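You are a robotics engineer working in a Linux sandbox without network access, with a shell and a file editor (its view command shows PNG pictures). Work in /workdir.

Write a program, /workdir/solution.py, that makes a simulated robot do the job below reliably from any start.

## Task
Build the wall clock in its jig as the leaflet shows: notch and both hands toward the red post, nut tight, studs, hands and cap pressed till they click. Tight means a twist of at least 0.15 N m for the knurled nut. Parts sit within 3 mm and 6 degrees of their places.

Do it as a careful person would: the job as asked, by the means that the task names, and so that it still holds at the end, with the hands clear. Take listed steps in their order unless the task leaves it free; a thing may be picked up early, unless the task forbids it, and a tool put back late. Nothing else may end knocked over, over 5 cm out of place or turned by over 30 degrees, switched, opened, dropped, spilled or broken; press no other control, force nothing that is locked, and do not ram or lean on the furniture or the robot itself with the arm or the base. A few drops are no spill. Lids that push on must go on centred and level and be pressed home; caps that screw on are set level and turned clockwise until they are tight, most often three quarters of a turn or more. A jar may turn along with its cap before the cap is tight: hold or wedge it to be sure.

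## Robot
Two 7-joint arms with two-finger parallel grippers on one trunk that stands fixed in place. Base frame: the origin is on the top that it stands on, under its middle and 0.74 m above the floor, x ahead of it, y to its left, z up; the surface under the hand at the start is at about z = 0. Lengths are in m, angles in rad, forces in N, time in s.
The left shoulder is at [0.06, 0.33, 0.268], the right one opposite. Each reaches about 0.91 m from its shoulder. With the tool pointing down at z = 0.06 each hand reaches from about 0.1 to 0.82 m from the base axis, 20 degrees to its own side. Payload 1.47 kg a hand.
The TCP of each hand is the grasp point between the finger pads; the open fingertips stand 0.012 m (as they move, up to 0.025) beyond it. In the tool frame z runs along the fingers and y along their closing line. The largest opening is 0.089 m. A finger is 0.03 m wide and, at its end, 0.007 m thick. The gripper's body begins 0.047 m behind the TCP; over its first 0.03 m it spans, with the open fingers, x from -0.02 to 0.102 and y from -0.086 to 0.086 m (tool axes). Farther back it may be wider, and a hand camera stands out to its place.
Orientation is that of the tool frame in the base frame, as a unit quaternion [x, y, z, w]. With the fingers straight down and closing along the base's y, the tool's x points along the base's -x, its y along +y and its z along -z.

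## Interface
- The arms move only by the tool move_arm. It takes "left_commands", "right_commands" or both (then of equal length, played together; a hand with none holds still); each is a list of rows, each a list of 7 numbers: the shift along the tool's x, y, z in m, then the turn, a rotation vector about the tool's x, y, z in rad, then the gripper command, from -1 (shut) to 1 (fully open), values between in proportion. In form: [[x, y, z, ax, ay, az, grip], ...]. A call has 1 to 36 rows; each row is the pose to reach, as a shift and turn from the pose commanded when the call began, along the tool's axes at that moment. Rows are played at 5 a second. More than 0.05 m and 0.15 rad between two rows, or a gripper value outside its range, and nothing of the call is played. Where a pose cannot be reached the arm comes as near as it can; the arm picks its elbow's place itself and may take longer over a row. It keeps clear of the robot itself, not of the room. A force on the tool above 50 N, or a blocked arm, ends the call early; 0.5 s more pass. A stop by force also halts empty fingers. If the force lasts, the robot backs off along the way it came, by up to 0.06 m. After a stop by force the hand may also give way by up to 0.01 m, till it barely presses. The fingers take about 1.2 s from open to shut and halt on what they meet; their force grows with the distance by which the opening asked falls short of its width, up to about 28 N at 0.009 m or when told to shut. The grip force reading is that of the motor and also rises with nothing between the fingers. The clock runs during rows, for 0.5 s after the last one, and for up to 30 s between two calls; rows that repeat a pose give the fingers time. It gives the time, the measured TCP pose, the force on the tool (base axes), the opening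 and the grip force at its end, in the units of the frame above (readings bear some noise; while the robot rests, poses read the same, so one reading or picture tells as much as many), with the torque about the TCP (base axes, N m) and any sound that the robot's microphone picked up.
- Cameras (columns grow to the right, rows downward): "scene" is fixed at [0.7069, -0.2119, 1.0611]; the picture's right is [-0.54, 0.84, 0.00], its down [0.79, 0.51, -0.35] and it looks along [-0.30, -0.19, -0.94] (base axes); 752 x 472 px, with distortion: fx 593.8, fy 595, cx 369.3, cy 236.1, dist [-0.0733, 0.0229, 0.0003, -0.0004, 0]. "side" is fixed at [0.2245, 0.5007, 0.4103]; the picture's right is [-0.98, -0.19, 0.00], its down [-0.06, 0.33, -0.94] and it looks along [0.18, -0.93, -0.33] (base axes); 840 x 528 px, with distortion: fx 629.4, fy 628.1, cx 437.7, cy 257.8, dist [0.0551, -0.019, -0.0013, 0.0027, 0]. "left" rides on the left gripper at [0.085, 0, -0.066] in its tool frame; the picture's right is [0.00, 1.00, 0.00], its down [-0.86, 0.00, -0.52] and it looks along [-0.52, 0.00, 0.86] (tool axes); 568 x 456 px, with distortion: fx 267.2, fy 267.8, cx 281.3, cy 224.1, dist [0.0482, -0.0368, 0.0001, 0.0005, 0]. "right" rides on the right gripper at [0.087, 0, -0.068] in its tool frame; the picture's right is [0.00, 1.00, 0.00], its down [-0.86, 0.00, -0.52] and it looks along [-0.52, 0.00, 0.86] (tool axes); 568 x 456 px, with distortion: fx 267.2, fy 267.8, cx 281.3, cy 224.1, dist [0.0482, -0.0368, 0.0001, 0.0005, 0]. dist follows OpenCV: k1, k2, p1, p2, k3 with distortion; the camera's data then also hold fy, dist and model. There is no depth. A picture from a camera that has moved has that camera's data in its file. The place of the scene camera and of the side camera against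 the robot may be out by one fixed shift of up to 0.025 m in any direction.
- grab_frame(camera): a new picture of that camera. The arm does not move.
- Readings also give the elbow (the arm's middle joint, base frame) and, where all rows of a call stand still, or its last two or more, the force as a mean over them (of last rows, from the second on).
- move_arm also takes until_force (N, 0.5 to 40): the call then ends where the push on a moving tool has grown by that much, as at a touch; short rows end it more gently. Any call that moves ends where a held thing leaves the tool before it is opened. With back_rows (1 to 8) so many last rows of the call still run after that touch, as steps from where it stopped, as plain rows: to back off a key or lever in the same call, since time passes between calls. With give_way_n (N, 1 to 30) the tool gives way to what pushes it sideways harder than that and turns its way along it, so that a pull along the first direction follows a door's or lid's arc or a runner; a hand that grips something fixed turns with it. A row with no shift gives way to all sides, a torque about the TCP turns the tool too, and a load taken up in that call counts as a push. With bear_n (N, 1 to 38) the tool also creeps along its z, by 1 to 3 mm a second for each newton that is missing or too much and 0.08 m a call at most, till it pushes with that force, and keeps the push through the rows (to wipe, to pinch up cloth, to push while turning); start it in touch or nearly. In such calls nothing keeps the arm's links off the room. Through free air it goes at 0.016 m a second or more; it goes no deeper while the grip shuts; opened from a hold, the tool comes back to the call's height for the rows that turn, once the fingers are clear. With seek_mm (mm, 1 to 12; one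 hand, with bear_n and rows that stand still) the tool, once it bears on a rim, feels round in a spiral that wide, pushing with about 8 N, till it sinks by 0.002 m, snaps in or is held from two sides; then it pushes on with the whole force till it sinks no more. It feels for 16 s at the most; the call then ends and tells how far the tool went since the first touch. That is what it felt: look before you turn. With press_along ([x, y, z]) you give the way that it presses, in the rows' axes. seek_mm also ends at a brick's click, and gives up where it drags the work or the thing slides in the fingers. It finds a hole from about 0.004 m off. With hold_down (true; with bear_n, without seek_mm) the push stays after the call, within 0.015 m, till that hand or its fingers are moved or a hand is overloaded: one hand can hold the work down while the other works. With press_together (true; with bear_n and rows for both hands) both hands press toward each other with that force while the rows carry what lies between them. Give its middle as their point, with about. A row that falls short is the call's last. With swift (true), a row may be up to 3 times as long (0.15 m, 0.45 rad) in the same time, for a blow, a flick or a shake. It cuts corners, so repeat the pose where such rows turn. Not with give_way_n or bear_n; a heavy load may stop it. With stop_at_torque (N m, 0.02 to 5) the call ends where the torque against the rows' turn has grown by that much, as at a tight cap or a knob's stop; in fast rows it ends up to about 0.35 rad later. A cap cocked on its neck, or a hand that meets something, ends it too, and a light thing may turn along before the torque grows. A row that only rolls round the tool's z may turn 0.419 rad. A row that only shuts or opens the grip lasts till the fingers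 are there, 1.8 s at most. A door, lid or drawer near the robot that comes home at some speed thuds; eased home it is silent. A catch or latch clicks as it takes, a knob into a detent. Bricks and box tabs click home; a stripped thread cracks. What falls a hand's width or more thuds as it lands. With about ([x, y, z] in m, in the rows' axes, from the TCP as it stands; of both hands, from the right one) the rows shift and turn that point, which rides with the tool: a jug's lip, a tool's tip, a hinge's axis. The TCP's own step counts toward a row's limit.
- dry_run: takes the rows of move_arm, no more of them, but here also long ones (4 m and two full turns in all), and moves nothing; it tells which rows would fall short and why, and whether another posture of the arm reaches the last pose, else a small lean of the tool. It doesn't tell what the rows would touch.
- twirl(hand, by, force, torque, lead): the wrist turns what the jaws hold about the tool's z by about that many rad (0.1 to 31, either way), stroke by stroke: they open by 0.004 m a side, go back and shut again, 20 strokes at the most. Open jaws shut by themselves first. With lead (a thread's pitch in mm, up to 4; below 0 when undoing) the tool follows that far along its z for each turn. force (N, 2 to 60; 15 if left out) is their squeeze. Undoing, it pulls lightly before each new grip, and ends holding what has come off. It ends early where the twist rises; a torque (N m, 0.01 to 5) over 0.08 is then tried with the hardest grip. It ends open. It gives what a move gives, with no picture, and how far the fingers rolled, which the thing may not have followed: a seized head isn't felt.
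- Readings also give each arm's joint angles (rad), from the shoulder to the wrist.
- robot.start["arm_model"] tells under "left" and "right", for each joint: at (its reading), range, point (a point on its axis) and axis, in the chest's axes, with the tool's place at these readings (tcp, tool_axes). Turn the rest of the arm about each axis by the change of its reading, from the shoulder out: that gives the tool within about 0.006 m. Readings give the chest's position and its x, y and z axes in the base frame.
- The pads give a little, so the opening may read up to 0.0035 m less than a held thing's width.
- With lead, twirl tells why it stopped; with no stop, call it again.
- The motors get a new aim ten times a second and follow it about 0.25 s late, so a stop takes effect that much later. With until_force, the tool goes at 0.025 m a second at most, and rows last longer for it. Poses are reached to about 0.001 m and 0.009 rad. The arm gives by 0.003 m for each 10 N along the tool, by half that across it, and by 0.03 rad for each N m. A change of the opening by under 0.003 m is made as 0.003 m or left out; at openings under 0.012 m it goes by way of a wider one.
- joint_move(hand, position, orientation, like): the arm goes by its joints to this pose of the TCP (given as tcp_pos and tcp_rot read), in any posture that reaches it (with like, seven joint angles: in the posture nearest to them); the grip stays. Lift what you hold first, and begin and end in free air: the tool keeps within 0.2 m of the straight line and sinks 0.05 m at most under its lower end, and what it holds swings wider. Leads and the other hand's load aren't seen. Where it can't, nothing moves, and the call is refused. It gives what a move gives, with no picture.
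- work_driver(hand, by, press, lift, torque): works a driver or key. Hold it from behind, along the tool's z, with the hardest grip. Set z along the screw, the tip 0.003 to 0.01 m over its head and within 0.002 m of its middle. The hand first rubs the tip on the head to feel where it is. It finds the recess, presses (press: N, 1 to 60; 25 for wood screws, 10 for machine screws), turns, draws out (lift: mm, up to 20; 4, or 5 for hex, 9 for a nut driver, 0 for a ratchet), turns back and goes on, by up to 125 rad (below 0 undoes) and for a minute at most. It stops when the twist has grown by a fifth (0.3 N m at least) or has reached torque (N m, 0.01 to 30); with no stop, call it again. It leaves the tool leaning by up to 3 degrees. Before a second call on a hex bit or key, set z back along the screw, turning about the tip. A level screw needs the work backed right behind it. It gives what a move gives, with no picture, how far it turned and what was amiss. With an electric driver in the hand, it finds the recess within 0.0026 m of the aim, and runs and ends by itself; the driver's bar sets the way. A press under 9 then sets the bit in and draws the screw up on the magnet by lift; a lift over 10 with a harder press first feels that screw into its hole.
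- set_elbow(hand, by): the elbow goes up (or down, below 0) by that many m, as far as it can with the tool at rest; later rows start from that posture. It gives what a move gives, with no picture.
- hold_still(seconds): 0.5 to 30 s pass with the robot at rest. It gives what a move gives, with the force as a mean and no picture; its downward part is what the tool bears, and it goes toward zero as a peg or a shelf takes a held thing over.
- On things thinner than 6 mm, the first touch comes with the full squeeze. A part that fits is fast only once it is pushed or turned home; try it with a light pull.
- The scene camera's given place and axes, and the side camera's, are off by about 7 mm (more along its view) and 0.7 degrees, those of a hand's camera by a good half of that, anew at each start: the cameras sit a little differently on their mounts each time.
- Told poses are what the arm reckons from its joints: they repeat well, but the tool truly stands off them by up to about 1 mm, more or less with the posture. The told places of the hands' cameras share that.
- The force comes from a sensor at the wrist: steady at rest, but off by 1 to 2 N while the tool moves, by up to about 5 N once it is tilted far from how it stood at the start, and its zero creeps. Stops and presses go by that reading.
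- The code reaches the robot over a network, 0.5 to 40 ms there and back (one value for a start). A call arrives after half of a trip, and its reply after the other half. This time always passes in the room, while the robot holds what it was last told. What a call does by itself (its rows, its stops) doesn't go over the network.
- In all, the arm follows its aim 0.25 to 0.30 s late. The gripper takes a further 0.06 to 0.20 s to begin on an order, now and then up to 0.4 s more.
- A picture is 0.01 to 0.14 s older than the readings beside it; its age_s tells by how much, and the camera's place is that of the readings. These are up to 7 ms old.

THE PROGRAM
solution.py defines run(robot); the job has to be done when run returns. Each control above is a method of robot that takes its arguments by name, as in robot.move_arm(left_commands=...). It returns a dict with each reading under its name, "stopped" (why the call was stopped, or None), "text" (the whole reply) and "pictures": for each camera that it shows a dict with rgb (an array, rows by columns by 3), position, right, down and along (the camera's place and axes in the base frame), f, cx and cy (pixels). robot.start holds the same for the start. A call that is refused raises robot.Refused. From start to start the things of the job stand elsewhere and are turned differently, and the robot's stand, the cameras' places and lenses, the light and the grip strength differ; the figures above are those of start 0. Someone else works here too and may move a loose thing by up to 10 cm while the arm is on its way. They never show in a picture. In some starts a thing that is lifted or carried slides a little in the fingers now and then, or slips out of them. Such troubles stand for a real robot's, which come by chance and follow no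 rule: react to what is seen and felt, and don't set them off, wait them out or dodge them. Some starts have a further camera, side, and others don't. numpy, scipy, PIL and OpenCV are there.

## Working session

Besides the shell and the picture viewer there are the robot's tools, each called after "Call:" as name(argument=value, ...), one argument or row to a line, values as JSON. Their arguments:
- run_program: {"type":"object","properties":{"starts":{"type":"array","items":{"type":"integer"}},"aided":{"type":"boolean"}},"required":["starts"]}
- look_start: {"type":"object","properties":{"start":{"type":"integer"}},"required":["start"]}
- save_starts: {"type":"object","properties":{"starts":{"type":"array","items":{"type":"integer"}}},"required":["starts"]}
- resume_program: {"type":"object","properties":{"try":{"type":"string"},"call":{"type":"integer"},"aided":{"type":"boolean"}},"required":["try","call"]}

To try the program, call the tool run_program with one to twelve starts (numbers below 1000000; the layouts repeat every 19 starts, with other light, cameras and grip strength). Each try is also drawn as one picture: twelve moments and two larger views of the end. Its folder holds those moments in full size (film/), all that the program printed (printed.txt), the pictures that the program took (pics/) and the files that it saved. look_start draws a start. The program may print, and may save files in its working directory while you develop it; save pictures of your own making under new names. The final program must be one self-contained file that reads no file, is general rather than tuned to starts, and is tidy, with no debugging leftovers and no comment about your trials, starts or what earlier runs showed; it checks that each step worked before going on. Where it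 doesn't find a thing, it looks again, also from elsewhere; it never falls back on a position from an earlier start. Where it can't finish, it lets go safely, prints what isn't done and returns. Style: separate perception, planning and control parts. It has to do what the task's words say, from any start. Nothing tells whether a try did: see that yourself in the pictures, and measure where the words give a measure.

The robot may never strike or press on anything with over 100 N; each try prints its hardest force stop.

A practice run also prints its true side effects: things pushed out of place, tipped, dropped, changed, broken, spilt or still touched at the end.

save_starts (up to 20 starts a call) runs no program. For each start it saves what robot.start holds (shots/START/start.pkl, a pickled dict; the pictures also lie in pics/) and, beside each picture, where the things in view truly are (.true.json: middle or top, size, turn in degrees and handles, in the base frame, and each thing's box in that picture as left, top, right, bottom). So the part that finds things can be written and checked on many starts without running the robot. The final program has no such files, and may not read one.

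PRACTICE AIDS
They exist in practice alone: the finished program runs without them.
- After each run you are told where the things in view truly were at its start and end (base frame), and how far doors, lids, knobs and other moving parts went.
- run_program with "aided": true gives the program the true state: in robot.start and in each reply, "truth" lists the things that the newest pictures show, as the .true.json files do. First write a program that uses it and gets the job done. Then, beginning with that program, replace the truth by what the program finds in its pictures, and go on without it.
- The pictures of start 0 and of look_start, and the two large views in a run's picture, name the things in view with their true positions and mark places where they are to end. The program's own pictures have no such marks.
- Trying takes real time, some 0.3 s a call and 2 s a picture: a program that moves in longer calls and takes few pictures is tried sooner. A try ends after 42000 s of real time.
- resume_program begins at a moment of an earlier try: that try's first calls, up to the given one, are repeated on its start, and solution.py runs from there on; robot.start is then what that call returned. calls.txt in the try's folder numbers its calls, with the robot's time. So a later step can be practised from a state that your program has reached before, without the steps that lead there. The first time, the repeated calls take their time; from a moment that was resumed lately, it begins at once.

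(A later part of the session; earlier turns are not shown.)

```bash
cd /workdir && sed -n 266,292p src/50_job.py; cat src/47_scout.py
```

```text
    def aim_hand(self):
        """Turns the clock hand in the fingers about the shaft until it is seen to point straight; tells whether it does."""
        rig, arm = self.rig, self.arm
        for _ in range(3):
            if not self.scout.sight_held_hand():
                return False
            skew = yaw_of(inverse(self.bench.shaft) @ rig.load_pose)
            if abs(skew) < np.radians(1.5):
                return True
            arm.move(turned(arm.aim, rig.load_pose[:3, 3], -skew * Z), swing=0.04, rest=1)
        return False

    def lay_on(self, part):
        """Brings a part onto the shaft, unless it is there already."""
        if part not in self.bench.stack:
            if part in BODIES:
                self.fetch(BODIES[part])
            elif not self.take_part(part):
                self.put_away()
                raise Trouble(f"the {part.name} had to be turned first")
            unloaded = self.thread(part)
            if part in (HOUR, MINUTE) and self.aim_hand():
                self.arm.press(unloaded, 0.0035)
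            self.rig.release(0.012 if part is NUT else 0.006)
            self.bench.stack.append(part)



class Scout:
    """Takes the hand camera where it is needed to find and measure things, and enters them on the bench's map."""

    def __init__(self, rig):
        self.rig, self.bench = rig, rig.bench
        self.missing = [STUD_BODY] * 4 + [NUT_BODY, CAP_BODY]  # loose parts that have yet to be found
        self.scene_mount, self.scene_quality = None, 0.45

    def calibrate(self):
        """Measures the jig and, with it, how the hand camera sits on its mount. Gives the views that it took."""
        rig, bench, views = self.rig, self.bench, []
        overview = rig.look_at(place(bench.jig, (0.02, 0, 0.11)), 0.24, elevations=(1.4, 1.2), name='over')
        if overview is not None:
            turns = np.radians(np.arange(-15, 16, 1.5))
            bench.jig = search([overview], JIG_MARKS, (-0.07, -0.07), (0.07, 0.07), turns, bench.jig, 0.003)[0][1]
        first = yaw_of(rig.arm.pose)
        for quarter in range(4):
            azimuths = first + quarter * np.pi / 2 + np.array([0.0, -0.3, 0.3])
            target = place(bench.jig, (0.012, 0.012, 0.068)) + (0.045 - 0.03 * quarter) * heading(azimuths[0] + np.pi / 2)
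            views.append(rig.look_at(target, 0.19, azimuths, (1.3, 1.05) if quarter % 2 else (0.95, 1.2), name='jig'))
        views = [view for view in views if view is not None]
        if len(views) >= 3:
            guess = best_turn(views, jig_outline(), bench.jig, np.radians(np.arange(-21, 22, 3)), 27, jig_solids)
            if self.adopt_calibration(*calibrate(views, guess)):
                return views
        raise Trouble("the jig could not be measured")

    def adopt_calibration(self, mount, jig, support):
        log('calib', mm(mount[:3, 3]), np.degrees(turn_of(mount)), mm(jig[:3, 3]), np.degrees(yaw_of(jig)), support)  #DBG
        if support > 0.7:
            self.rig.mount, self.bench.jig, self.bench.shaft = mount, jig, jig
        return support > 0.7

    def survey(self, views=(), low=Bench.AREA_LOW, high=Bench.AREA_HIGH, sweep=0):
        """Adds views from above until the open spots of a part of the work area have been seen twice.

        Each later sweep looks from other sides and from lower down."""
        bench, rig, views = self.bench, self.rig, list(views)
        solids = rig.screens() + ([leaflet_solid(bench.jig @ flat_pose(0.25, 0))] if bench.leaflet is None else [])
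        spots = bench.surface(0.025, low, high, sweep == 2).reshape(-1, 3) + 0.012 * Z
        spots = spots[distance_to(solids, spots) > 0.005]
        targets = [np.linspace(start + 0.13, end - 0.13, int((end - start) / 0.18) + 1) for start, end in zip(low, high)]
        poses = [viewpoint(place(bench.jig, target), 0.3 - 0.04 * min(sweep, 1), azimuth + 0.4 * sweep, (1.4, 1.05, 0.8)[sweep % 3])
                 for azimuth in np.arange(6) * np.pi / 3 for target in lattice(*targets, 0.0)]
        poses = [pose for pose, cost in zip(poses, rig.rate([[pose] for pose in poses], 0.015)[0]) if cost < 1.8]

        def covered(view):
            return view.sees(spots, solids, 0.004) & (np.linalg.norm(spots - view.eye, axis=1) < 0.42)

        example = views[0] if views else rig.view()
        covers = [covered(example.moved_to(pose)) for pose in poses]
        seen = sum(covered(view) * 1 for view in views) + np.zeros(len(spots))
        for _ in range(10):
            gains = np.array([np.mean(cover * np.select([seen == 0, seen == 1], [1.0, 0.4])) for cover in covers])
            if gains.max(initial=0) < 0.02:
                break
            picks = np.argsort(-gains)[:8]
            index = rig.go([[poses[pick]] for pick in picks], 0.015, -4 * gains[picks] / gains.max(), roam=False)
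            if index is not None:
                views.append(rig.view('survey'))
                seen += covers[picks[index]]
                log('survey', gains[picks[index]], np.mean(seen == 0), np.mean(seen == 1))  #DBG
            for pick in sorted(picks if index is None else picks[[index]], reverse=True):
                del poses[pick], covers[pick]
        return views

    def take_stock(self, views):
        """Finds the leaflet, the parts board, the face and the loose parts."""
        bench = self.bench
        for sweep in range(3):
            views = self.survey(views if sweep == 0 else (), sweep=sweep)
            if sweep == 0 and not self.adopt_calibration(*calibrate(views, bench.jig, (4, 0))):
                views = [view.remounted(self.rig.mount) for view in views]
            if bench.leaflet is None:
                leaflet, support = find_leaflet(views, bench.jig, jig_solids(bench.jig))
                log('leaflet', mm(place(inverse(bench.jig), leaflet[:3, 3])), support)  #DBG
                bench.leaflet = leaflet if support > 0.3 else None
            if bench.board is None:
                self.enter_board(views)
            if bench.face is None:
                self.enter_face(views)
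            if bench.board is not None and bench.face is not None:
                self.enter_items(views, bench.surface(0.002))
                if not self.missing or sweep > 0:
                    return
        raise Trouble("the parts board or the clock face was not found")

    def enter_board(self, views, low=Bench.AREA_LOW, high=Bench.AREA_HIGH):
        bench = self.bench
        board, support = find_board(views, bench.jig, low, high, jig_solids(bench.jig), bench.waiting or BOARD_PARTS, bench.board)
        log('board', mm(place(inverse(bench.jig), board[:3, 3])), np.degrees(yaw_of(inverse(bench.jig) @ board)), support)  #DBG
        if support > 0.45:
            bench.place_board(board)

    def enter_face(self, views):
        bench = self.bench
        face, support = find_face(views, bench.jig, Bench.AREA_LOW, Bench.AREA_HIGH, jig_solids(bench.jig))
        log('face', mm(place(inverse(bench.jig), face[:3, 3])), np.degrees(yaw_of(inverse(bench.jig) @ face)), support)  #DBG
        if support > 0.55:
            bench.face = face
            bench.stand = face[:2, 3] if bench.stand is None else bench.stand

    def enter_items(self, views, grid):
        items = find_items(views, grid, self.rig.screens(), self.missing, self.bench.loose)
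        for item in items:
            self.bench.loose.append(item)
            self.missing.remove(item.body)
        log('missing', [body.name for body in self.missing])  #DBG
        return items

    def enter_part(self, views, grid, part):
        """Looks closely at the spots at which the views may show a flat part."""
        bench = self.bench
        solids = self.rig.screens(bench.board) + [item.ball for item in bench.loose]
        for guess in match_part(views, grid, solids, part)[:3]:
            middle = place(guess, part.middle)
            views, corner = self.rig.look_twice(middle, 0.17, (1.25, 1.05), name='stray'), place(inverse(bench.jig), middle)[:2] - 0.06
            closer = match_part(views, bench.surface(0.001, corner, corner + 0.12, middle[2] < POST_TOP), solids, part)
            if len(views) < 2 or not closer:
                continue
            pose, support = locate_part(views, closer[0], self.rig.screens(), part)
            in_sight = np.mean([view.sees(place(pose, part.corners), self.rig.screens()) for view in views])
            log('stray', part.name, mm(place(inverse(bench.jig), pose[:3, 3])), pose[:3, 2], support, in_sight, mm(bench.gap_under(part, pose)))  #DBG
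            _tell(self.rig, part, pose)  #DBG
            if support > 0.6 and in_sight > 0.5 and abs(bench.gap_under(part, pose)) < 0.004:
                bench.waiting[part] = bench.resting(part, pose)
                return

    def look_for(self, thing, near=None):
        """Searches for a loose or a flat part, first round the point where it was last seen and then everywhere."""
        areas = [(Bench.AREA_LOW, Bench.AREA_HIGH, sweep) for sweep in range(3)]
        if near is not None:
            middle = place(inverse(self.bench.jig), near)[:2]
            areas = [(middle - 0.135, middle + 0.135, sweep) for sweep in range(3)] + areas
        count = self.missing.count(thing)
        for low, high, sweep in areas:
            views, grid = self.survey((), low, high, sweep), self.bench.surface(0.002, low, high, sweep == 2)
            if isinstance(thing, Body):
                for item in self.enter_items(views, grid):
                    self.confirm(item)
            else:
                self.enter_part(views, grid, thing)
            if self.missing.count(thing) < count or thing in self.bench.waiting:
                return
        raise Trouble(f"a {thing.name} was not found")

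    def track(self, part):
        """Finds a flat part that is not where it was: the whole board may have been moved, or the part alone."""
        bench = self.bench
        last, middle = bench.waiting[part][:3, 3], place(inverse(bench.jig), bench.board[:3, 3])[:2]
        self.enter_board(self.survey((), middle - 0.19, middle + 0.19), middle - 0.12, middle + 0.12)
        if np.linalg.norm(bench.waiting[part][:3, 3] - last) < 0.003:
            del bench.waiting[part]
            self.look_for(part, last)

    def confirm(self, item):
        """Measures a loose part from close by and tells whether it is there; if not, it counts as missing."""
        views = self.rig.look_twice(item.centre, 0.15, (1.1, 1.35, 0.8), name='inspect')
        if not views:
            return True
        level, solids = self.bench.level_under(item), self.rig.screens() + self.bench.neighbours(item)
        pose, mismatch = locate_body(views, item.body, item.centre, level, solids, item.pose)
        if item.body is CAP_BODY and abs(pose[2, 2]) < 0.7:  # its hole shows only from the end
            azimuths = np.arctan2(pose[1, 2], pose[0, 2]) + np.add.outer((0, np.pi), (0, -0.3, 0.3)).ravel()
            views += filter(None, [self.rig.look_at(item.centre, 0.15, azimuths, (0.8,), name='inspect')])
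            pose, mismatch = locate_cap(views, item.centre, level, solids)
        log('inspect', item.body.name, len(views), mm(place(pose, item.body.middle) - item.centre), pose[:3, 2], mismatch)  #DBG
        _tell(self.rig, item.body, pose)  #DBG
        if mismatch < MISMATCH_LIMIT:
            item.pose = pose
        else:
            self.bench.loose.remove(item)
            self.missing.append(item.body)
        return mismatch < MISMATCH_LIMIT

    def measure_face(self):
        """Measures the face on its stand from close by; if it is not where it was, searches for it."""
        bench = self.bench
        for sweep in range(3):
            views = self.rig.look_twice(bench.face[:3, 3] + 0.006 * Z, 0.21, (1.3, 1.1), name='face')
            solids = self.rig.screens(bench.face)
            disc, _ = best_fit(views, disc_outline(), [bench.face], (0.01, 0.01, 0.001, 1e-6, 1e-6, 1e-6), solids)
            face, support = fit_face(views, turn_to_notch(views, disc, solids), solids)
            log('face', mm(place(inverse(bench.jig), face[:3, 3])), np.degrees(turn_of(inverse(bench.jig) @ face)), support)  #DBG
            _tell(self.rig, 'face', face)  #DBG
            if support > 0.6:
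                bench.face = flat_pose(*face[:2, 3], yaw_of(face), face[2, 3])
                return
            self.enter_face(self.survey(sweep=sweep))
        raise Trouble("the clock face was not found on its stand")

    def measure_dial(self, views):
        """Measures the face in the jig and tells the share of its edges that was found."""
        bench = self.bench
        guess = shifted(bench.face_seat, FACE_THICKNESS * Z) if bench.dial is None else bench.dial
        solids = bench.fittings + jig_solids(bench.jig)[3:5] + ([Ball(self.rig.load_pose[:3, 3], 0.013)] if self.rig.load else [])
        dial, support = fit_face(views, guess, solids, (0.002, 0.002, 0.002, 0.005, 0.005, 0.01), 4)
        log('dial', mm(place(inverse(bench.jig), dial[:3, 3])), np.degrees(turn_of(inverse(bench.jig) @ dial)), support)  #DBG
        return dial, support

    def sight_shaft(self, stack):
        """Measures the shaft, on which the parts stand as high as `stack`, and gives the views that it took."""
        bench = self.bench
        views = self.rig.look_twice(bench.shaft[:3, 3] + (SHAFT_TIP + 0.003) * Z, 0.135, (1.0, 1.2, 0.85), name='shaft')
        if stack < SHAFT_TIP - 0.008:
            shaft, support = locate_shaft(views, bench.shaft, stack, [])
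            log('shaft', mm(place(inverse(bench.jig), shaft[:3, 3])), support, len(views))  #DBG
            if support > 0.5 and len(views) == 2 and np.linalg.norm((shaft - bench.jig)[:2, 3]) < 0.003:
                bench.shaft = flat_pose(*shaft[:2, 3], yaw_of(bench.jig))
        return views

    def measure_seated(self, part):
        """How a part on the shaft lies relative to its seat, and the share of its edges that was found."""
        views, seat = self.sight_shaft(part.seat + part.height + 0.001), self.bench.seat(part)
        pose, support = locate_seated(views, seat, jig_solids(self.bench.shaft)[3:4], part)
        log('seated', part.name, mm(place(inverse(seat), pose[:3, 3])), np.degrees(turn_of(inverse(seat) @ pose)), support)  #DBG
        _tell(self.rig, part, seat)  #DBG
        return inverse(seat) @ pose, support

    def align_scene_camera(self):
        """Corrects the fixed camera's place by the jig, if it now sees the jig better than before."""
        view, jig = View(self.rig.arm.picture("scene")), self.bench.jig
        _snap(self.rig, 'scene')  #DBG
        solids = jig_solids(jig) + self.rig.arm_solids()
        seen, support = fit_outline([view], jig_outline(), jig, solids, (0.02, 0.02, 0.015, 1e-6, 1e-6, 0.015), 24)
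        quality = support * np.mean(view.sees(place(jig, ring(0.06, POST_TOP)), self.rig.arm_solids()))
        log('scene', mm((seen - jig)[:3, 3]), np.degrees(yaw_of(inverse(jig) @ seen)), support, quality)  #DBG
        if quality > self.scene_quality:
            self.scene_mount, self.scene_quality = inverse(view.told) @ jig @ inverse(seen) @ view.told, quality

    def sight_held_face(self):
        """Corrects the face's pose in the fingers if the fixed camera shows that it has slid."""
        rig = self.rig
        if self.scene_mount is None:
            return
        rig.arm.wait(0.5)
        view, expected = View(rig.arm.picture("scene"), self.scene_mount), rig.load_pose @ make_pose(FACE_THICKNESS * Z)
        _snap(self.rig, 'heldface')  #DBG
        face, support = fit_face([view], expected, rig.arm_solids(), (0.005, 0.005, 1e-6, 1e-6, 1e-6, 0.05), 6)
        slide = inverse(expected) @ face
        log('held face', mm(slide[:3, 3]), np.degrees(yaw_of(slide)), support, 'at', mm(place(inverse(self.bench.jig), face[:3, 3])))  #DBG
        _tell(self.rig, 'face', expected)  #DBG
        if support > 0.6 and np.linalg.norm(slide[:2, 3]) + 0.1 * abs(yaw_of(slide)) > 0.002:
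            rig.load.held = rig.load.held @ slide

    def sight_held_hand(self):
        """Corrects the turn of a clock hand in the fingers, and tells whether its blade showed clearly."""
        rig, view = self.rig, self.rig.view('held')
        part, expected, spreads = rig.load.thing, rig.load_pose, (0.002, 0.0005, 0.001, 0.01, 0.03, 0.03)
        fits = [fit_outline([view], part_outline(part), expected @ flat_pose(0, 0, turn), (), spreads, 3, margin=0.0)
                for turn in np.radians(np.arange(-15, 16, 3))]
        pose, support = max(fits, key=lambda fit: fit[1])
        log('in hand', part.name, np.degrees(turn_of(inverse(expected) @ pose)), np.round([fit[1] for fit in fits], 2))  #DBG
        _tell(rig, part, expected)  #DBG
        clear = support > max(0.6, min(fit[1] for fit in fits) + 0.15)
        if clear:
            rig.load.held = rig.load.held @ flat_pose(0, 0, yaw_of(inverse(expected) @ pose))
        return clear

    def sees_stud(self, index):
        """Whether a stud stands in this hole; where one view leaves doubt, it looks again from another side."""
        head, pose = Body("head", STUD_BODY.pieces[:1]), shifted(self.bench.hole(index), 0.001 * Z)
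        azimuths, seen = ALL_ROUND, False
        for _ in range(3):
            view = self.rig.look_at(place(pose, head.middle), 0.14, azimuths, (1.1, 1.3), name='stud')
            if view is None:
                break
            patch = Patch(view, head, place(pose, head.middle), [])
            if patch.usable:
                fitted, mismatch = fit_body([patch], head, pose, (0.0003, 0.0003, 0.0005, 0.02, 0.02))
                log('stud', index, mm((fitted - pose)[:3, 3]), mismatch)  #DBG
                _tell(self.rig, STUD_BODY, pose)  #DBG
                if mismatch < 0.15 and patch.yellowness > 0.55 and np.linalg.norm((fitted - pose)[:3, 3]) < 0.0035:
                    return True
                seen = True
            azimuths = other_sides(view, pose[:3, 3])
        return not seen
```

```bash
cd /workdir && cat src/00_head.py src/30_planning.py
```

```text
"""Builds the wall clock in its jig with the arm that stands nearer to it.

The file has five parts: geometry and the kit's dimensions, perception, planning, control and the job itself.
Lengths are in metres, angles in radians, forces in newtons. A pose is a 4 x 4 matrix in the base frame.
"""
import copy
import itertools
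from contextlib import suppress
from dataclasses import dataclass, replace
from functools import cached_property, partial

import cv2
import numpy as np
from scipy import ndimage
from scipy.optimize import least_squares
from scipy.spatial.transform import Rotation
import pickle, time, traceback  #DBG
np.set_printoptions(precision=4, suppress=True, linewidth=250)  #DBG
_LOG = {'file': None, 'n': 0, 't0': time.time(), 't': 0, 'calls': 0}  #DBG
def log(*a):  #DBG
    if _LOG['file'] is None: _LOG['file'] = open('log.txt', 'w', buffering=1)  #DBG
    print('[%d %.0f %.0f]' % (_LOG['calls'], _LOG['t'], time.time() - _LOG['t0']), *a, file=_LOG['file'])  #DBG
def _watch(limit):  #DBG
    import threading, os, ctypes  #DBG
    main = threading.get_ident()  #DBG
    def bark():  #DBG
        time.sleep(limit); log('WATCHDOG'); ctypes.pythonapi.PyThreadState_SetAsyncExc(ctypes.c_ulong(main), ctypes.py_object(KeyboardInterrupt)); time.sleep(60); os._exit(3)  #DBG
    threading.Thread(target=bark, daemon=True).start()  #DBG
def mm(v): return np.round(np.asarray(v, float) * 1e3, 2)  #DBG

# ======================================================================================================================
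# Geometry
# ======================================================================================================================

X, Y, Z = np.eye(3)


class Trouble(Exception):
    """A step could not be done."""
    def __init__(self, *a): log('RAISED', *a); super().__init__(*a)  #DBG


def unit(vector):
    vector = np.asarray(vector, float)
    return vector / np.linalg.norm(vector, axis=-1, keepdims=True)


def wrap(angle):
    return (angle + np.pi) % (2 * np.pi) - np.pi


def make_pose(position=(0, 0, 0), turn=None):
    """The pose with this position and this turn, given as a matrix or as a rotation vector."""
    pose = np.eye(4)
    pose[:3, 3] = position
    if turn is not None:
        turn = np.asarray(turn, float)
        pose[:3, :3] = turn if turn.ndim == 2 else cv2.Rodrigues(turn)[0]
    return pose


def flat_pose(x, y, yaw=0.0, z=0.0):
    return make_pose((x, y, z), yaw * Z)


def inverse(pose):
    return make_pose(-pose[:3, :3].T @ pose[:3, 3], pose[:3, :3].T)


def place(pose, points):
    """Points given in the frame of a pose, expressed in the frame that the pose is given in."""
    return np.asarray(points, float) @ pose[:3, :3].T + pose[:3, 3]


def shifted(pose, shift):
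    return make_pose(shift) @ pose


def turned(pose, point, turn):
    """The pose turned by a rotation vector about a point."""
    point = np.asarray(point, float)
    return make_pose(point, turn) @ make_pose(-point) @ pose


def turn_of(pose):
    return Rotation.from_matrix(pose[..., :3, :3]).as_rotvec()


def yaw_of(pose):
    return np.arctan2(pose[1, 0], pose[0, 0])


def heading(yaw):
    return np.array([np.cos(yaw), np.sin(yaw), 0.0])


def hand_down(position, yaw, lean=0.0):
    """A tool pose with the fingers down and the camera on the side `yaw`; with `lean` the wrist goes that way too."""
    return flat_pose(*position[:2], yaw, position[2]) @ make_pose(turn=lean * Y) @ make_pose(turn=np.pi * X)


@dataclass
class Box:
    pose: np.ndarray
    half: np.ndarray

    @classmethod
    def spanning(cls, frame, low, high):
        low, high = np.array(low, float), np.array(high, float)
        return cls(frame @ make_pose((low + high) / 2), (high - low) / 2)

    def distance(self, points):
        over = np.abs((points - self.pose[:3, 3]) @ self.pose[:3, :3]) - self.half
        return np.linalg.norm(np.maximum(over, 0), axis=-1) + np.minimum(over.max(-1), 0)

    def crossing(self, start, ways, margin):
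        """Where the lines start + t * way enter and leave the solid, grown by the margin."""
        start, ways = (start - self.pose[:3, 3]) @ self.pose[:3, :3], ways @ self.pose[:3, :3] + 1e-12
        ends = np.stack([(side * (self.half + margin) - start) / ways for side in (-1, 1)])
        return ends.min(0).max(-1), ends.max(0).min(-1)


@dataclass
class Column:
    """An upright cylinder."""
    centre: np.ndarray
    radius: float
    low: float
    high: float

    def distance(self, points):
        side = np.hypot(points[..., 0] - self.centre[0], points[..., 1] - self.centre[1]) - self.radius
        ends = np.maximum(self.low - points[..., 2], points[..., 2] - self.high)
        return np.hypot(np.maximum(side, 0), np.maximum(ends, 0)) + np.minimum(np.maximum(side, ends), 0)

    def crossing(self, start, ways, margin):
        enter, leave = round_crossing(start[:2] - self.centre[:2], ways[..., :2], self.radius + margin)
        ends = np.stack([(height - start[2]) / (ways[..., 2] + 1e-12) for height in (self.low - margin, self.high + margin)])
        return np.maximum(enter, ends.min(0)), np.minimum(leave, ends.max(0))


@dataclass
class Ball:
    centre: np.ndarray
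    radius: float

    def distance(self, points):
        return np.linalg.norm(points - self.centre, axis=-1) - self.radius

    def crossing(self, start, ways, margin):
        return round_crossing(start - self.centre, ways, self.radius + margin)


def round_crossing(start, ways, radius):
    """Where lines enter and leave a circle or sphere about the origin; they leave first if they miss it."""
    square = (ways * ways).sum(-1) + 1e-18
    nearest = -(ways @ start) / square
    excess = nearest ** 2 - (start @ start - radius ** 2) / square
    half = np.sign(excess) * np.sqrt(np.abs(excess))
    return nearest - half, nearest + half


def hidden(solids, eye, points, margin):
    """Which points have a solid, grown by the margin, between them and the eye."""
    blocked = np.zeros(np.shape(points)[:-1], bool)
    for solid in solids:
        enter, leave = solid.crossing(eye, points - eye, margin)
        blocked |= (enter < leave) & (enter < 1) & (enter > 0)
    return blocked


def distance_to(solids, points):
    nearest = np.full(np.shape(points)[:-1], np.inf)
    for solid in solids:
        nearest = np.minimum(nearest, solid.distance(points))
    return nearest


# ======================================================================================================================
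# Planning
# ======================================================================================================================

class Kinematics:
    """Forward and inverse kinematics of one arm, for many postures at a time."""

    def __init__(self, start, side):
        model = start["arm_model"][side]
        chest = make_pose(start["chest position"], np.array(start["chest axes"], float).T)
        self.reference = np.array(model["at"], float)
        self.limits = np.array(model["range"], float)
        self.points = place(chest, model["point"])
        self.axes = unit(np.array(model["axis"], float) @ chest[:3, :3].T)
        self.shoulder = self.points[0]
        self.tool = chest @ make_pose(model["tcp"], Rotation.from_matrix(np.array(model["tool_axes"]).T).as_matrix())
        self.cross = np.cross(self.axes[:, None], -np.eye(3))
        elbow, wrist = self.points[3], self.points[5]
        forearm = self.axes[4] * ((elbow - wrist) @ self.axes[4])
        self.link_balls = [(2, self.shoulder + share * (self.points[2] - self.shoulder), 0.075) for share in (0.4, 0.7)]
        self.link_balls += [(3, elbow, 0.105), (3, wrist + 0.85 * forearm, 0.075)]
        self.link_balls += [(4, wrist + share * forearm, 0.06) for share in (0.6, 0.4, 0.2)]
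        self.link_balls += [(5, wrist + share * self.axes[5], 0.048) for share in (-0.04, 0.0, 0.04)]

    def links(self, postures):
        """How each link has moved away from the reference posture: (n, 7, 4, 4)."""
        angles = (np.atleast_2d(postures) - self.reference)[..., None, None]
        steps = np.tile(np.eye(4), (len(angles), 7, 1, 1))
        steps[..., :3, :3] += np.sin(angles) * self.cross + (1 - np.cos(angles)) * (self.cross @ self.cross)
        steps[..., :3, 3] = self.points - np.einsum("njab,jb->nja", steps[..., :3, :3], self.points)
        for joint in range(1, 7):
            steps[:, joint] = steps[:, joint - 1] @ steps[:, joint]
        return steps

    def forward(self, postures):
        return self.links(postures)[:, 6] @ self.tool

    def balls(self, postures, tool_balls):
        """Centres (n, m, 3) and radii (m) of the spheres that fill the arm's links and then the tool."""
        links = self.links(postures)
        tools = links[:, 6] @ self.tool
        on_links = np.stack([links[:, j, :3, :3] @ point + links[:, j, :3, 3] for j, point, _ in self.link_balls], 1)
        on_tool = np.einsum("nab,mb->nma", tools[:, :3, :3], tool_balls[:, :3]) + tools[:, None, :3, 3]
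        return np.concatenate([on_links, on_tool], 1), np.r_[[r for _, _, r in self.link_balls], tool_balls[:, 3]]

    def jacobian(self, links, tips):
        """How the joints move and turn the tool's tip; turns count as the way of a point 0.25 m out."""
        axes = np.einsum("njab,jb->nja", links[..., :3, :3], self.axes)
        points = np.einsum("njab,jb->nja", links[..., :3, :3], self.points) + links[..., :3, 3]
        return np.concatenate([np.cross(axes, tips[:, None] - points), 0.25 * axes], 2).transpose(0, 2, 1)

    def compliance(self, posture):
        """The matrix that tells how far the TCP shifts and turns under a force and a torque."""
        jacobian = self.jacobian(self.links(posture), self.forward(posture)[:, :3, 3])[0] * np.repeat([1, 4], 3)[:, None]
        return 1.35e-3 * jacobian @ jacobian.T + np.diag(np.repeat([2.2e-4, 0.03], 3))

    def solve(self, targets, seeds, steps=45, settle=0.12):
        """Postures for the target poses, from one seed each, and whether they reach them."""
        postures = np.array(seeds, float)
        low, high = self.limits.T
        for step in range(steps):
            links = self.links(postures)
            tools = links[:, 6] @ self.tool
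            error = np.c_[targets[:, :3, 3] - tools[:, :3, 3],
                          0.25 * turn_of(targets[:, :3, :3] @ tools[:, :3, :3].transpose(0, 2, 1))]
            jacobian = self.jacobian(links, tools[:, :3, 3])
            wish = np.maximum(low + 0.45 - postures, 0) - np.maximum(postures - high + 0.45, 0)
            wish[:, 2] -= settle * (postures[:, 2] - seeds[:, 2])
            wish *= step < steps - 8
            rest = error - np.einsum("nij,nj->ni", jacobian, wish)
            weights = np.linalg.solve(jacobian @ jacobian.transpose(0, 2, 1) + 2e-4 * np.eye(6), rest[..., None])
            change = wish + (jacobian.transpose(0, 2, 1) @ weights)[..., 0]
            change /= np.maximum(1, np.abs(change).max(1, keepdims=True) / 0.4)
            postures = np.clip(postures + change, low + 0.08, high - 0.08)
        return postures, np.linalg.norm(error, axis=1) < 5e-4

    def seeds(self, target):
        """Elbow-up postures that face the target, with the wrist set in various ways."""
        wrist = place(target, (0, 0, -0.25)) - self.shoulder
        facing = np.arctan2(wrist[1], wrist[0]) * np.sign(self.axes[0, 2])
        wrists = [(0.0, 1.2)] if target[2, 2] < -0.8 else [(0.0, 1.2), (0.0, -0.6), (1.5, 1.2), (-1.5, 1.2)]
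        shapes = [(0.0, 0.1, swivel, 2.0, roll, pitch) for swivel in (0.0, -0.7, 0.7) for roll, pitch in wrists]
        if np.hypot(*wrist[:2]) < 0.3:  # close in, the hand hangs under the forearm
            shapes += [(-side * 1.2 * swivel, -0.4, side * swivel, 2.7, -side * (3.1 - swivel), -0.7)
                       for side in (-1, 1) for swivel in (0.4, 0.8)]
        return np.array([(facing + shape[0], *shape[1:], spin) for shape in shapes for spin in (-2.0, 0.0, 2.0)])


class Planner:
    """Finds postures and joint paths that keep the arm, the gripper and its load clear of the room."""

    LINK_MARGIN = 0.012

    def __init__(self, kinematics):
        self.kinematics = kinematics
        shoulder = kinematics.shoulder
        self.own_base = [Column(shoulder, 0.068, 0, 0.17), Ball(shoulder, 0.105)]
        self.no_hand_zone = [Column(shoulder, 0.072, 0, 0.17), Column(shoulder, 0.089, 0.05, 0.17), Ball(shoulder, 0.137)]

    def gaps(self, postures, tool_balls, solids):
        """In each posture, the gap between each sphere and the solids, and last the least gap to the arm's own base."""
        centres, radii = self.kinematics.balls(postures, tool_balls)
        hand = len(self.kinematics.link_balls)
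        radii[:hand] += self.LINK_MARGIN
        own = np.c_[distance_to(self.own_base, centres[:, 5:hand]), distance_to(self.no_hand_zone, centres[:, hand:])]
        return np.c_[distance_to(solids, centres) - radii, (own - radii[5:]).min(1)]

    def strain(self, postures):
        """How awkward postures are: elbow swung out, joints near their limits, arm stretched."""
        low, high = self.kinematics.limits.T
        room = np.minimum(postures - low, high - postures)
        return (0.6 * postures[:, 2] ** 2 + 12 * (np.maximum(0.45 - room, 0) ** 2).sum(1)
                + 6 * np.maximum(0.75 - postures[:, 3], 0) ** 2)

    def postures(self, chains, tool_balls, solids, near, margin=0.0, travel_cost=0.03):
        """For each chain of poses that the arm is to pass in one sweep: (cost, postures), or (inf, None)."""
        chains = np.array(chains)
        seeds = [self.kinematics.seeds(chain[0]) for chain in chains]
        owner = np.repeat(np.arange(len(chains)), [len(group) for group in seeds])
        postures, cost, found = np.concatenate(seeds), np.zeros(len(owner)), []
        for stage in range(chains.shape[1]):
            before = postures
            postures, good = self.kinematics.solve(chains[owner, stage], before, steps=20 if stage else 45)
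            if stage:
                good &= np.abs(postures - before).max(1) < 1.0
            if good.any():
                good[good] = self.gaps(postures[good], tool_balls, solids).min(1) > margin
            found = [earlier[good] for earlier in found + [postures]]
            owner, postures = owner[good], postures[good]
            cost = np.maximum(cost[good], self.strain(postures))
            if not len(owner):
                return [(np.inf, None)] * len(chains)
        cost += travel_cost * np.abs(found[0] - near).sum(1)
        best = [(np.inf, None)] * len(chains)
        for index in np.argsort(-cost):
            best[owner[index]] = (cost[index], [stage[index] for stage in found])
        return best

    def path(self, start, goal, tool_balls, solids, loaded, roam, margin=0.012):
        """Postures between which straight joint moves lead from start to goal, or None. `roam` allows for detours."""
        ceiling = max(self.kinematics.forward([start, goal])[:, 2, 3].max() + 0.1, 0.55)
        gaps = self.gaps(np.array([start, goal]), tool_balls, solids) - 0.001
        at_start, at_goal = np.minimum(gaps, np.maximum(gaps.min(1, keepdims=True), 0))

        def free(first, last):
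            line = np.linspace(first, last, int(np.abs(last - first).max() / 0.035) + 2)
            needed = np.minimum(margin, np.minimum(at_start + 0.02 * np.abs(line - start).max(1, keepdims=True),
                                                   at_goal + 0.02 * np.abs(line - goal).max(1, keepdims=True)))
            return (self.kinematics.forward(line[::3])[:, 2, 3].max() < ceiling
                    and bool(np.all(self.gaps(line, tool_balls, solids) > needed)))

        route = self.low_path(start, goal, free) if loaded else None
        if route is not None:
            return route
        if free(start, goal):
            return [start, goal]
        for rise in (0.04, 0.1, 0.18, 0.28):
            ends = np.array([start, goal])
            above, reached = self.kinematics.solve(make_pose(rise * Z) @ self.kinematics.forward(ends), ends)
            route = [start, *above[reached], goal]
            if all(free(*leg) for leg in zip(route, route[1:])):
                return self.shorten(route, free)
        return self.explore(start, goal, free) if roam else None

    def low_path(self, start, goal, free):
        """A route on which the TCP goes nearly straight and no higher than it must, as suits carrying, or None."""
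        line = np.linspace(start, goal, int(np.abs(goal - start)[:6].max() / 0.5) + 4)
        tools = self.kinematics.forward(line)
        first, last = tools[[0, -1], :3, 3]
        for height in max(first[2], last[2]) + np.array([0.0, 0.025, 0.05, 0.09]):
            def low_and_free(*leg):
                points = self.kinematics.forward(np.linspace(*leg, 7))[:, :3, 3]
                bulge = np.linalg.norm((points - np.linspace(points[0], points[-1], 7))[:, :2], axis=1).max()
                return points[:, 2].max() < height + 0.025 and bulge < 0.06 and free(*leg)

            shares = np.linspace(0, 1, len(line) - 2)[:, None]
            tools[1:-1, :3, 3] = (first + shares * (last - first)) * (1, 1, 0) + height * Z
            postures, reached = self.kinematics.solve(tools[1:-1], line[1:-1])
            route = [start, *postures[reached], goal]
            if all(np.abs(leg[1] - leg[0])[:6].max() < 1.2 and low_and_free(*leg) for leg in zip(route, route[1:])):
                return self.shorten(route, low_and_free)
        return None

    def explore(self, start, goal, free):
        """Grows a random tree from either end until the two meet."""
        random = np.random.default_rng(0)
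        low, high = self.kinematics.limits.T
        low = np.maximum(low + 0.1, np.minimum(start, goal) - 0.9)
        high = np.minimum(high - 0.1, np.maximum(start, goal) + 0.9)
        trees = [[[start]], [[goal]]]
        for attempt in range(700):
            mine, other = trees[attempt % 2], trees[1 - attempt % 2]
            aim = random.uniform(low, high)
            branch = min(mine, key=lambda route: np.linalg.norm(route[-1] - aim))
            node = branch[-1] + (aim - branch[-1]) * min(1, random.uniform(0.2, 1.0) / np.linalg.norm(aim - branch[-1]))
            if not free(branch[-1], node):
                continue
            mine.append(branch + [node])
            partner = min(other, key=lambda route: np.linalg.norm(route[-1] - node))
            if free(node, partner[-1]):
                route = mine[-1] + partner[::-1]
                return self.shorten(route[::-1] if attempt % 2 else route, free)
        return None

    @staticmethod
    def shorten(route, free):
        short, index = [route[0]], 0
        while index < len(route) - 1:
            index = next(ahead for ahead in range(len(route) - 1, index, -1)
                         if ahead == index + 1 or free(route[index], route[ahead]))
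            short.append(route[index])
        return short
```

```bash
cd /workdir && cat src/10_models.py src/32_bench.py
```

```text
# ----------------------------------------------------------------------------------------------------------------------
# Dimensions. The jig's frame lies on the table under the shaft, with x toward the red post.
# ----------------------------------------------------------------------------------------------------------------------

PLATE_LOW, PLATE_HIGH = (-0.07, -0.07, 0.0), (0.115, 0.07, 0.01)
POSTS = [(x, y) for x in (-0.055, 0.055) for y in (-0.055, 0.055)]
POST_RADIUS, POST_TOP = 0.0059, 0.0663
RED_POST, RED_POST_RADIUS, RED_POST_TOP = (0.098, 0.0), 0.0039, 0.08
HOUSING_HALF, POCKET_HALF, HOUSING_TOP = 0.0358, 0.0288, 0.057
MOVEMENT_HALF, MOVEMENT_TOP = 0.028, 0.061
SHAFT_STEPS = [(0.004, 0.085), (0.0027, 0.093), (0.0018, 0.1), (0.0012, 0.105)]  # radius and top of each step
THREAD_TOP, SHAFT_TIP = SHAFT_STEPS[0][1], SHAFT_STEPS[-1][1]

BOARD_HALF, BOARD_TOP, RIDGE_TOP = (0.08, 0.125), 0.014, 0.022
BOARD_HOLES = [(-0.058, y) for y in (0.052, 0.0, -0.052, -0.104)]
RIDGES = [((0.052, y), 0.003) for y in (0.102, 0.058, -0.01, -0.052)]  # middle and half width; all are 0.036 long
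RIDGES += [((-0.005, y), 0.005) for y in (0.1, 0.048)] + [((-0.005, y), 0.003) for y in (-0.063, -0.103)]

FACE_RADIUS, FACE_THICKNESS = 0.1, 0.006
NOTCH_ROOT, NOTCH_HALF_WIDTH = 0.093, 0.005
STUD_HOLES = [0.08 * heading(quarter * np.pi / 2) for quarter in range(4)]
STAND_RADIUS, STAND_TOP = 0.045, 0.04

LEAFLET_HALF_WIDTH, LEAFLET_TOP, LEAFLET_SLOPE = 0.21, 0.265, 0.62  # its frame lies under its lower edge


@dataclass(frozen=True)
class Part:
    """A part that goes on the shaft. Its frame lies in its underside, at the hole, with x toward its long end."""
    name: str
    radius: float
    hole: float
    height: float
    seat: float  # height of its underside in the finished clock
    slot: tuple = None  # x, y and yaw on the parts board
    tips: float = 0.0  # how high above its underside the fingertips should stand
    blade: tuple = ()  # half of the outline of its long end
    grips: tuple = (0.0,)  # the places along its x where it can be taken, the best first

    @property
    def middle(self):
        return np.array([np.mean([x for x, _ in self.blade]) if self.blade else 0.0, 0.0, self.height / 2])

    @property
    def corners(self):
        hub = [self.radius * heading(angle) + z * Z for angle in np.arange(12) * np.pi / 6 for z in (0, self.height)]
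        return np.array(hub + [(x, side * y, z) for x, y in self.blade for side in (-1, 1) for z in (0, 0.002)])

    def underside(self, pose):
        return place(pose, self.corners)[:, 2].min()

    def margin(self, x, y):
        """About how far points in its plane lie outside its outline."""
        margin = np.hypot(x, y) - self.radius
        if not self.blade:
            return margin
        xs, ys = zip(*self.blade)
        return np.minimum(margin, np.max([np.abs(y) - np.interp(x, xs, ys), xs[0] - x, x - xs[-1]], 0))


HANGER = Part("hanger", 0.01, 0.0043, 0.002, 0.061, (-0.005, -0.062, -np.pi / 2), -0.002,
              ((-0.01, 0.004), (-0.004, 0.01), (0.046, 0.01), (0.052, 0.004)), (0.021, 0.032, 0.044, 0.008))
RUBBER = Part("rubber washer", 0.0105, 0.0044, 0.003, 0.063, (-0.005, 0.1, 0.0), -0.002)
BRASS = Part("brass washer", 0.01, 0.0043, 0.002, 0.072, (-0.005, 0.048, 0.0), -0.003)
NUT = Part("nut", 0.0125, 0.004, 0.009, 0.074)
HOUR = Part("hour hand", 0.007, 0.0026, 0.007, 0.086, (0.052, 0.09, -np.pi / 2), 0.001,
            ((-0.015, 0.0043), (0.004, 0.003), (0.036, 0.0055), (0.051, 0.0)))
MINUTE = Part("minute hand", 0.007, 0.00175, 0.007, 0.093, (0.052, -0.02, -np.pi / 2), 0.001,
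              ((-0.015, 0.0043), (0.004, 0.003), (0.05, 0.004), (0.071, 0.0)))
CAP = Part("cap", 0.0065, 0.0015, 0.011, 0.1)
FACE = Part("clock face", FACE_RADIUS, 0.0046, FACE_THICKNESS, 0.066)
BOARD_PARTS = (HANGER, RUBBER, BRASS, HOUR, MINUTE)
SKEW_LIMIT = np.radians(5.5)


@dataclass(frozen=True)
class Body:
    """A small turned part that lies about loose: convex pieces, each given as rings of radius and height."""
    name: str
    pieces: tuple

    def rings(self, piece):
        angles = np.arange(24) * np.pi / 12
        return np.array([(radius * np.cos(angle), radius * np.sin(angle), z) for radius, z in piece for angle in angles])

    def underside(self, pose):
        return min(place(pose, self.rings(piece))[:, 2].min() for piece in self.pieces)

    @property
    def width(self):
        return 2 * max(radius for radius, _ in self.pieces[0])

    @property
    def height(self):
        return max(z for _, z in self.pieces[0])

    @property
    def middle(self):
        return self.height / 2 * Z

    @property
    def reach(self):
        return max(np.hypot(radius, z - self.middle[2]) for piece in self.pieces for radius, z in piece)


STUD_PIN = 0.006
STUD_BODY = Body("stud", (((0.006, 0.0), (0.006, 0.0088), (0.0048, 0.01), (0.005, 0.0012)),
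                          ((0.0024, 0.0), (0.0024, -0.0046), (0.0013, -0.006))))
NUT_BODY = Body("nut", (((0.0125, 0.0), (0.0125, 0.009)),))
CAP_BODY = Body("cap", (((0.0065, 0.0), (0.0065, 0.009), (0.0045, 0.011), (0.005, 0.002)),))
BODIES = {NUT: NUT_BODY, CAP: CAP_BODY}


@dataclass(eq=False)
class Item:
    """A loose part and where it lies."""
    body: Body
    pose: np.ndarray
    attempts: int = 0

    @property
    def centre(self):
        return place(self.pose, self.body.middle)

    @property
    def axis(self):
        return self.pose[:3, 2]

    @property
    def ball(self):
        return Ball(self.centre, self.body.reach)


@dataclass
class Load:
    """What the hand holds: a Part or a Body, its pose in the tool frame, the opening, and where the tool took it."""
    thing: object
    held: np.ndarray
    width: float
    origin: np.ndarray

    def balls(self):
        """Spheres that fill it, in the tool frame."""
        thing = self.thing
        if isinstance(thing, Body):
            rows = [(0, 0, thing.height / 2, thing.height / 2)]
        else:
            rows = [(x, 0, 0.003, 0.004) for x in np.arange(thing.blade[0][0], thing.blade[-1][0], 0.008)] if thing.blade else []
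        rows = np.reshape(rows, (-1, 4))
        return np.c_[place(self.held, rows[:, :3]), rows[:, 3]]


CAMERA_PLACE, CAMERA_SLANT = (0.086, 0.0, -0.067), 0.543  # in the tool frame; it looks past the fingertips
POLE_LEAN = 0.255  # of the pole on the robot's trunk, backward
FULL_OPENING = 0.089
FINGER_HALF_WIDTH, FINGER_THICKNESS = 0.015, 0.007


def fingertip(opening):
    """How far the fingertips stand beyond the TCP."""
    return float(np.interp(opening, [0, 0.008, 0.025, 0.04, 0.06, 0.089], [0.0244, 0.025, 0.0252, 0.0241, 0.021, 0.0124]))


def gripper_balls(opening):
    """Spheres that fill the gripper, in the tool frame; those of the fingers come first."""
    tip, half = fingertip(opening), opening / 2
    rows = []
    for side, (back, radius) in itertools.product((-1, 1), ((0.003, 0.0035), (0.009, 0.0035), (0.018, 0.006),
                                                           (0.027, 0.006), (0.036, 0.006), (0.045, 0.008))):
        rows += [(x, side * (half + radius), tip - back, radius)
                 for x in np.linspace(-1, 1, 6 if radius < 0.005 else 4) * (FINGER_HALF_WIDTH - 0.85 * radius)]
    joint, knuckle = np.array([half + 0.01, tip - 0.055]), np.array([0.043 + 0.362 * opening, -0.043 - 0.36 * opening])
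    for side, x, share in itertools.product((-1, 1), (-0.006, 0.006), np.linspace(0, 1, 4)):
        y, z = joint + share * (knuckle - joint)
        rows.append((x, side * y, z, 0.01))
    rows += [(x, y, -0.063, 0.013) for x in (-0.01, 0.01) for y in (-0.036, -0.012, 0.012, 0.036)]
    rows += [(0, y, z, 0.028) for y in (-0.021, 0.021) for z in (-0.085, -0.11, -0.135)]
    rows += [(-0.043, y, z, 0.012) for y in (-0.007, 0.007) for z in (-0.093, -0.117)]
    rows += [(0.087, 0, -0.087, 0.023), (0.058, 0, -0.112, 0.012)]
    rows += [(0, 0, z, 0.04) for z in (-0.17, -0.21, -0.25)]
    return np.array(rows)


def jig_solids(jig):
    return [Box.spanning(jig, PLATE_LOW, PLATE_HIGH),
            Box.spanning(jig, (-HOUSING_HALF, -HOUSING_HALF, 0), (HOUSING_HALF, HOUSING_HALF, HOUSING_TOP)),
            Box.spanning(jig, (-MOVEMENT_HALF, -MOVEMENT_HALF, 0), (MOVEMENT_HALF, MOVEMENT_HALF, MOVEMENT_TOP)),
            Column(jig[:2, 3], 0.004, 0, SHAFT_TIP),
            Column(place(jig, (*RED_POST, 0)), RED_POST_RADIUS, 0, RED_POST_TOP),
            *[Column(place(jig, (*post, 0)), POST_RADIUS, 0, POST_TOP) for post in POSTS]]


def board_solids(board):
    return [Box.spanning(board, (-BOARD_HALF[0], -BOARD_HALF[1], 0), (*BOARD_HALF, BOARD_TOP)),
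            *[Box.spanning(board, (x - 0.018, y - half, 0), (x + 0.018, y + half, RIDGE_TOP)) for (x, y), half in RIDGES]]


def part_solids(part, pose):
    solids = [Column(pose[:2, 3], part.radius, pose[2, 3], pose[2, 3] + part.height)]
    if part.blade:
        xs, ys = zip(*part.blade)
        solids.append(Box.spanning(pose, (min(xs), -max(ys), 0), (max(xs), max(ys), 0.002)))
    return solids


def viewpoint(target, distance, azimuth, elevation):
    """The tool pose from which the hand camera sees a target, well clear of the fingers in the picture."""
    tool = hand_down(np.zeros(3), azimuth, np.pi / 2 - elevation - CAMERA_SLANT + 0.21)
    eye = target + distance * (heading(azimuth) * np.cos(elevation) + Z * np.sin(elevation))
    return shifted(tool, eye - place(tool, CAMERA_PLACE))


def other_sides(view, target):
    """Azimuths from which a target looks clearly different than it does in a view."""
    away = view.eye - target
    return np.arctan2(away[1], away[0]) + np.array([1.0, -1.0, 1.5, -1.5, 2.1, -2.1])


def gripper_solids(tools, opening):
    """The spheres of the gripper, at these poses, that come near the bench top."""
    balls = gripper_balls(opening)
    return [Ball(centre, radius) for tool in tools for centre, radius in zip(place(tool, balls[:, :3]), balls[:, 3])
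            if centre[2] - radius < 0.04]


def leaflet_solid(leaflet, spare=0.0):
    length = LEAFLET_TOP * np.hypot(1, LEAFLET_SLOPE)
    return Box.spanning(leaflet @ make_pose(turn=np.arctan(LEAFLET_SLOPE) * Y),
                        (-0.003, -LEAFLET_HALF_WIDTH - 0.005 - spare, 0), (0.2, LEAFLET_HALF_WIDTH + 0.005 + spare, length + 0.01))


class Bench:
    """What is known of the things on the bench. The work area is laid out in the jig's frame."""

    AREA_LOW, AREA_HIGH = (-0.31, -0.58), (0.31, 0.4)

    def __init__(self, jig):
        self.jig = self.shaft = jig
        self.board = self.leaflet = self.stand = None
        self.face = None  # while it lies on its stand
        self.dial = None  # the face once it is in the jig
        self.stack = []  # the parts that are on the shaft
        self.studs = []  # the holes that have a stud in them
        self.waiting = {}  # poses of the parts that came on the board
        self.loose = []
        self.reserved = []  # space that loose parts have to stay out of
        self.other_arm = []
        self.surprises = []  # where the arm has met something that is not on the map

    @property
    def face_seat(self):
        """The pose of the face's underside with its hole on the shaft and its notch round the red post.

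        The shaft gives a little and the post does not, so the face keeps toward the side where the notch has room."""
        middle = (self.shaft[:3, 3] + place(self.jig, -0.001 * X)) / 2
        toward = place(self.jig, (*RED_POST, 0)) - middle
        return flat_pose(*middle[:2], np.arctan2(toward[1], toward[0]), FACE.seat)

    def place_board(self, board):
        """Enters the parts board; if it has been entered before, what lies on it has moved along."""
        if self.board is None:
            self.waiting = {part: board @ flat_pose(*part.slot, RIDGE_TOP) for part in BOARD_PARTS}
        else:
            shift = board @ inverse(self.board)
            self.waiting = {part: shift @ pose if self.on_board(pose[:3, 3]) else pose for part, pose in self.waiting.items()}
            for item in self.loose:
                item.pose = shift @ item.pose if self.on_board(item.centre) else item.pose
        self.board = board

    def on_board(self, point):
        return point[2] > BOARD_TOP - 0.002 and board_solids(self.board)[0].distance(point * (1, 1, 0) + BOARD_TOP / 2 * Z) < 0

    def hole(self, index, turn=0.0):
        """The pose of a stud in a hole; its x points outward, and then turned by `turn`."""
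        return self.dial @ make_pose(STUD_HOLES[index]) @ flat_pose(0, 0, index * np.pi / 2 + turn)

    @property
    def open_holes(self):
        return [index for index in range(len(STUD_HOLES)) if index not in self.studs]

    def seat(self, part):
        return shifted(self.shaft, part.seat * Z)

    @property
    def fittings(self):
        """The solids of what has been mounted above the face."""
        solids = [solid for part in self.stack if part.seat > FACE.seat for solid in part_solids(part, self.seat(part))]
        top = FACE.seat + FACE_THICKNESS + STUD_BODY.height + 0.001
        return solids + [Column(self.hole(index)[:2, 3], STUD_BODY.width / 2, FACE.seat, top) for index in self.studs]

    def room(self):
        """The bench top, the robot's trunk, and the space round the work area, which is taken to be occupied."""
        return [Box.spanning(np.eye(4), (-2, -2, -1), (2, 2, 0)),
                Box.spanning(make_pose(0.11 * Z, -POLE_LEAN * Y), (-0.024, -0.024, 0), (0.024, 0.024, 1)),
                Column(np.zeros(2), 0.052, 0, 0.085),
                Box.spanning(np.eye(4), (-0.13, -0.032, 0.08), (0.072, 0.032, 0.112)),
                Box.spanning(np.eye(4), (-0.5, -0.15, 0.7), (-0.03, 0.15, 2)),
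                Box.spanning(self.jig, (0.46, -2, 0), (1, 2, 2)), Box.spanning(self.jig, (-1, -2, 0), (1, -1.17, 2)),
                Box.spanning(self.jig, (-0.1, 0.42, 0), (1, 2, 0.06)), Box.spanning(self.jig, (-0.12, 0.58, 0), (1, 2, 0.3))]

    def things(self, but=None):
        """The things of the job, apart from the loose parts."""
        solids = jig_solids(self.jig) + self.fittings
        solids += [solid for part, pose in self.waiting.items() if part is not but for solid in part_solids(part, pose)]
        if self.board is not None and self.board is not but:
            solids += board_solids(self.board)
        if self.leaflet is not None:
            solids.append(leaflet_solid(self.leaflet))
        if self.stand is not None:
            solids.append(Column(self.stand, STAND_RADIUS, 0, STAND_TOP + 0.006 * (self.face is None)))
        for face in (self.face, self.dial):
            if face is not None and face is not but:
                solids.append(Column(face[:2, 3], FACE_RADIUS, face[2, 3] - FACE_THICKNESS, face[2, 3]))
        return solids

    def obstacles(self, but=None):
        solids = self.room() + self.things(but) + self.other_arm + self.surprises
        solids += [item.ball for item in self.loose if item is not but]
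        if self.leaflet is None:
            solids.append(leaflet_solid(self.jig @ flat_pose(0.12, 0), 0.15))
        if self.board is None or self.stand is None:
            solids.append(Box.spanning(self.jig, (*self.AREA_LOW, 0), (*self.AREA_HIGH, 0.05)))
        return solids

    def level(self, points, under_face=False):
        """The height of the surface on which a loose part would lie at these points."""
        points = np.asarray(points, float)
        level = np.zeros(points.shape[:-1])
        for solid in jig_solids(self.jig)[:1] + (board_solids(self.board)[:1] if self.board is not None else []):
            inside = solid.distance(points * (1, 1, 0) + solid.pose[2, 3] * Z) < 0
            level = np.where(inside, 2 * solid.half[2], level)
        if self.dial is None or under_face:
            return level
        return np.where(np.linalg.norm((points - self.dial[:3, 3])[..., :2], axis=-1) < FACE_RADIUS, self.dial[2, 3], level)

    def gap_under(self, part, pose):
        """How far a flat part at this pose is from anything that could bear it."""
        return distance_to(self.room()[:1] + self.things(part), place(pose, part.corners)).min()

    def resting(self, part, pose):
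        """The measured pose of a flat part, made level if it nearly is, and brought down onto what bears it."""
        if pose[2, 2] > np.cos(0.06 if part.blade else 0.12):
            pose = flat_pose(*pose[:2, 3], yaw_of(pose), place(pose, part.middle)[2] - part.height / 2)
        return shifted(pose, -np.clip(self.gap_under(part, pose), -0.003, 0.003) * Z)

    def level_under(self, item):
        """The height of the surface that a loose part rests on, which may be a higher one than that under its middle."""
        points = item.centre + np.array([(0, 0, 0), *ring(0.004, 0)])
        levels = np.r_[self.level(points), self.level(points, under_face=True)]
        return float(levels[np.argmin(np.abs(levels - item.body.underside(item.pose)))])

    def neighbours(self, item):
        return [other.ball for other in self.loose if other is not item]

    def readiness(self, item):
        """Parts that lie on the face are to be taken first, then those that have been tried least and have most room."""
        return (item.centre[2] > POST_TOP) * 2.5 - item.attempts + float(distance_to(self.neighbours(item) + self.things(), item.centre))

    def crowding(self, tools, opening):
        """How many loose parts the gripper would run into at these poses."""
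        solids = gripper_solids(tools, opening)
        return sum(distance_to(solids, item.centre) < item.body.reach + 0.003 for item in self.loose)

    def reserve(self, passes):
        self.reserved = [ball for tool, opening in passes for ball in gripper_solids([tool], opening)]

    def surface(self, cell, low=AREA_LOW, high=AREA_HIGH, under_face=False):
        """A grid of points on the surfaces of a part of the work area."""
        steps = [np.arange(start, end, cell) for start, end in zip(low, high)]
        grid = place(self.jig, np.stack(np.meshgrid(*steps, [0.0], indexing="ij"), -1)[:, :, 0])
        grid[..., 2] = self.level(grid, under_face)
        return grid

    def in_the_way(self, item):
        """Whether a loose part lies where the face would hinder its pick, or where the hand has to pass."""
        room = 0.17 if item.body is STUD_BODY else 0.135
        return (np.linalg.norm((item.centre - self.jig[:3, 3])[:2]) < room
                or distance_to(self.reserved, item.centre) < item.body.reach + 0.006)

    def free_spots(self, near, shoulder):
        """Open spots on the bench top, within easy reach, at which to put a loose part down; the nearest first."""
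        spots = self.surface(0.02, (-0.24, -0.52), (0.3, 0.36)).reshape(-1, 3)
        solids = self.obstacles()[1:] + [Column(shoulder, 0.068, 0, 1)]
        reach = np.linalg.norm((spots - shoulder)[:, :2], axis=1)
        spots = spots[(distance_to(solids + self.reserved, spots + 0.008 * Z) > 0.042) & (distance_to(solids, spots + 0.17 * Z) > 0.11)
                      & (np.linalg.norm(spots - self.jig[:3, 3], axis=1) > 0.19) & (reach > 0.27) & (reach < 0.72)]
        return spots[np.argsort(np.linalg.norm(spots - near, axis=1))]
```

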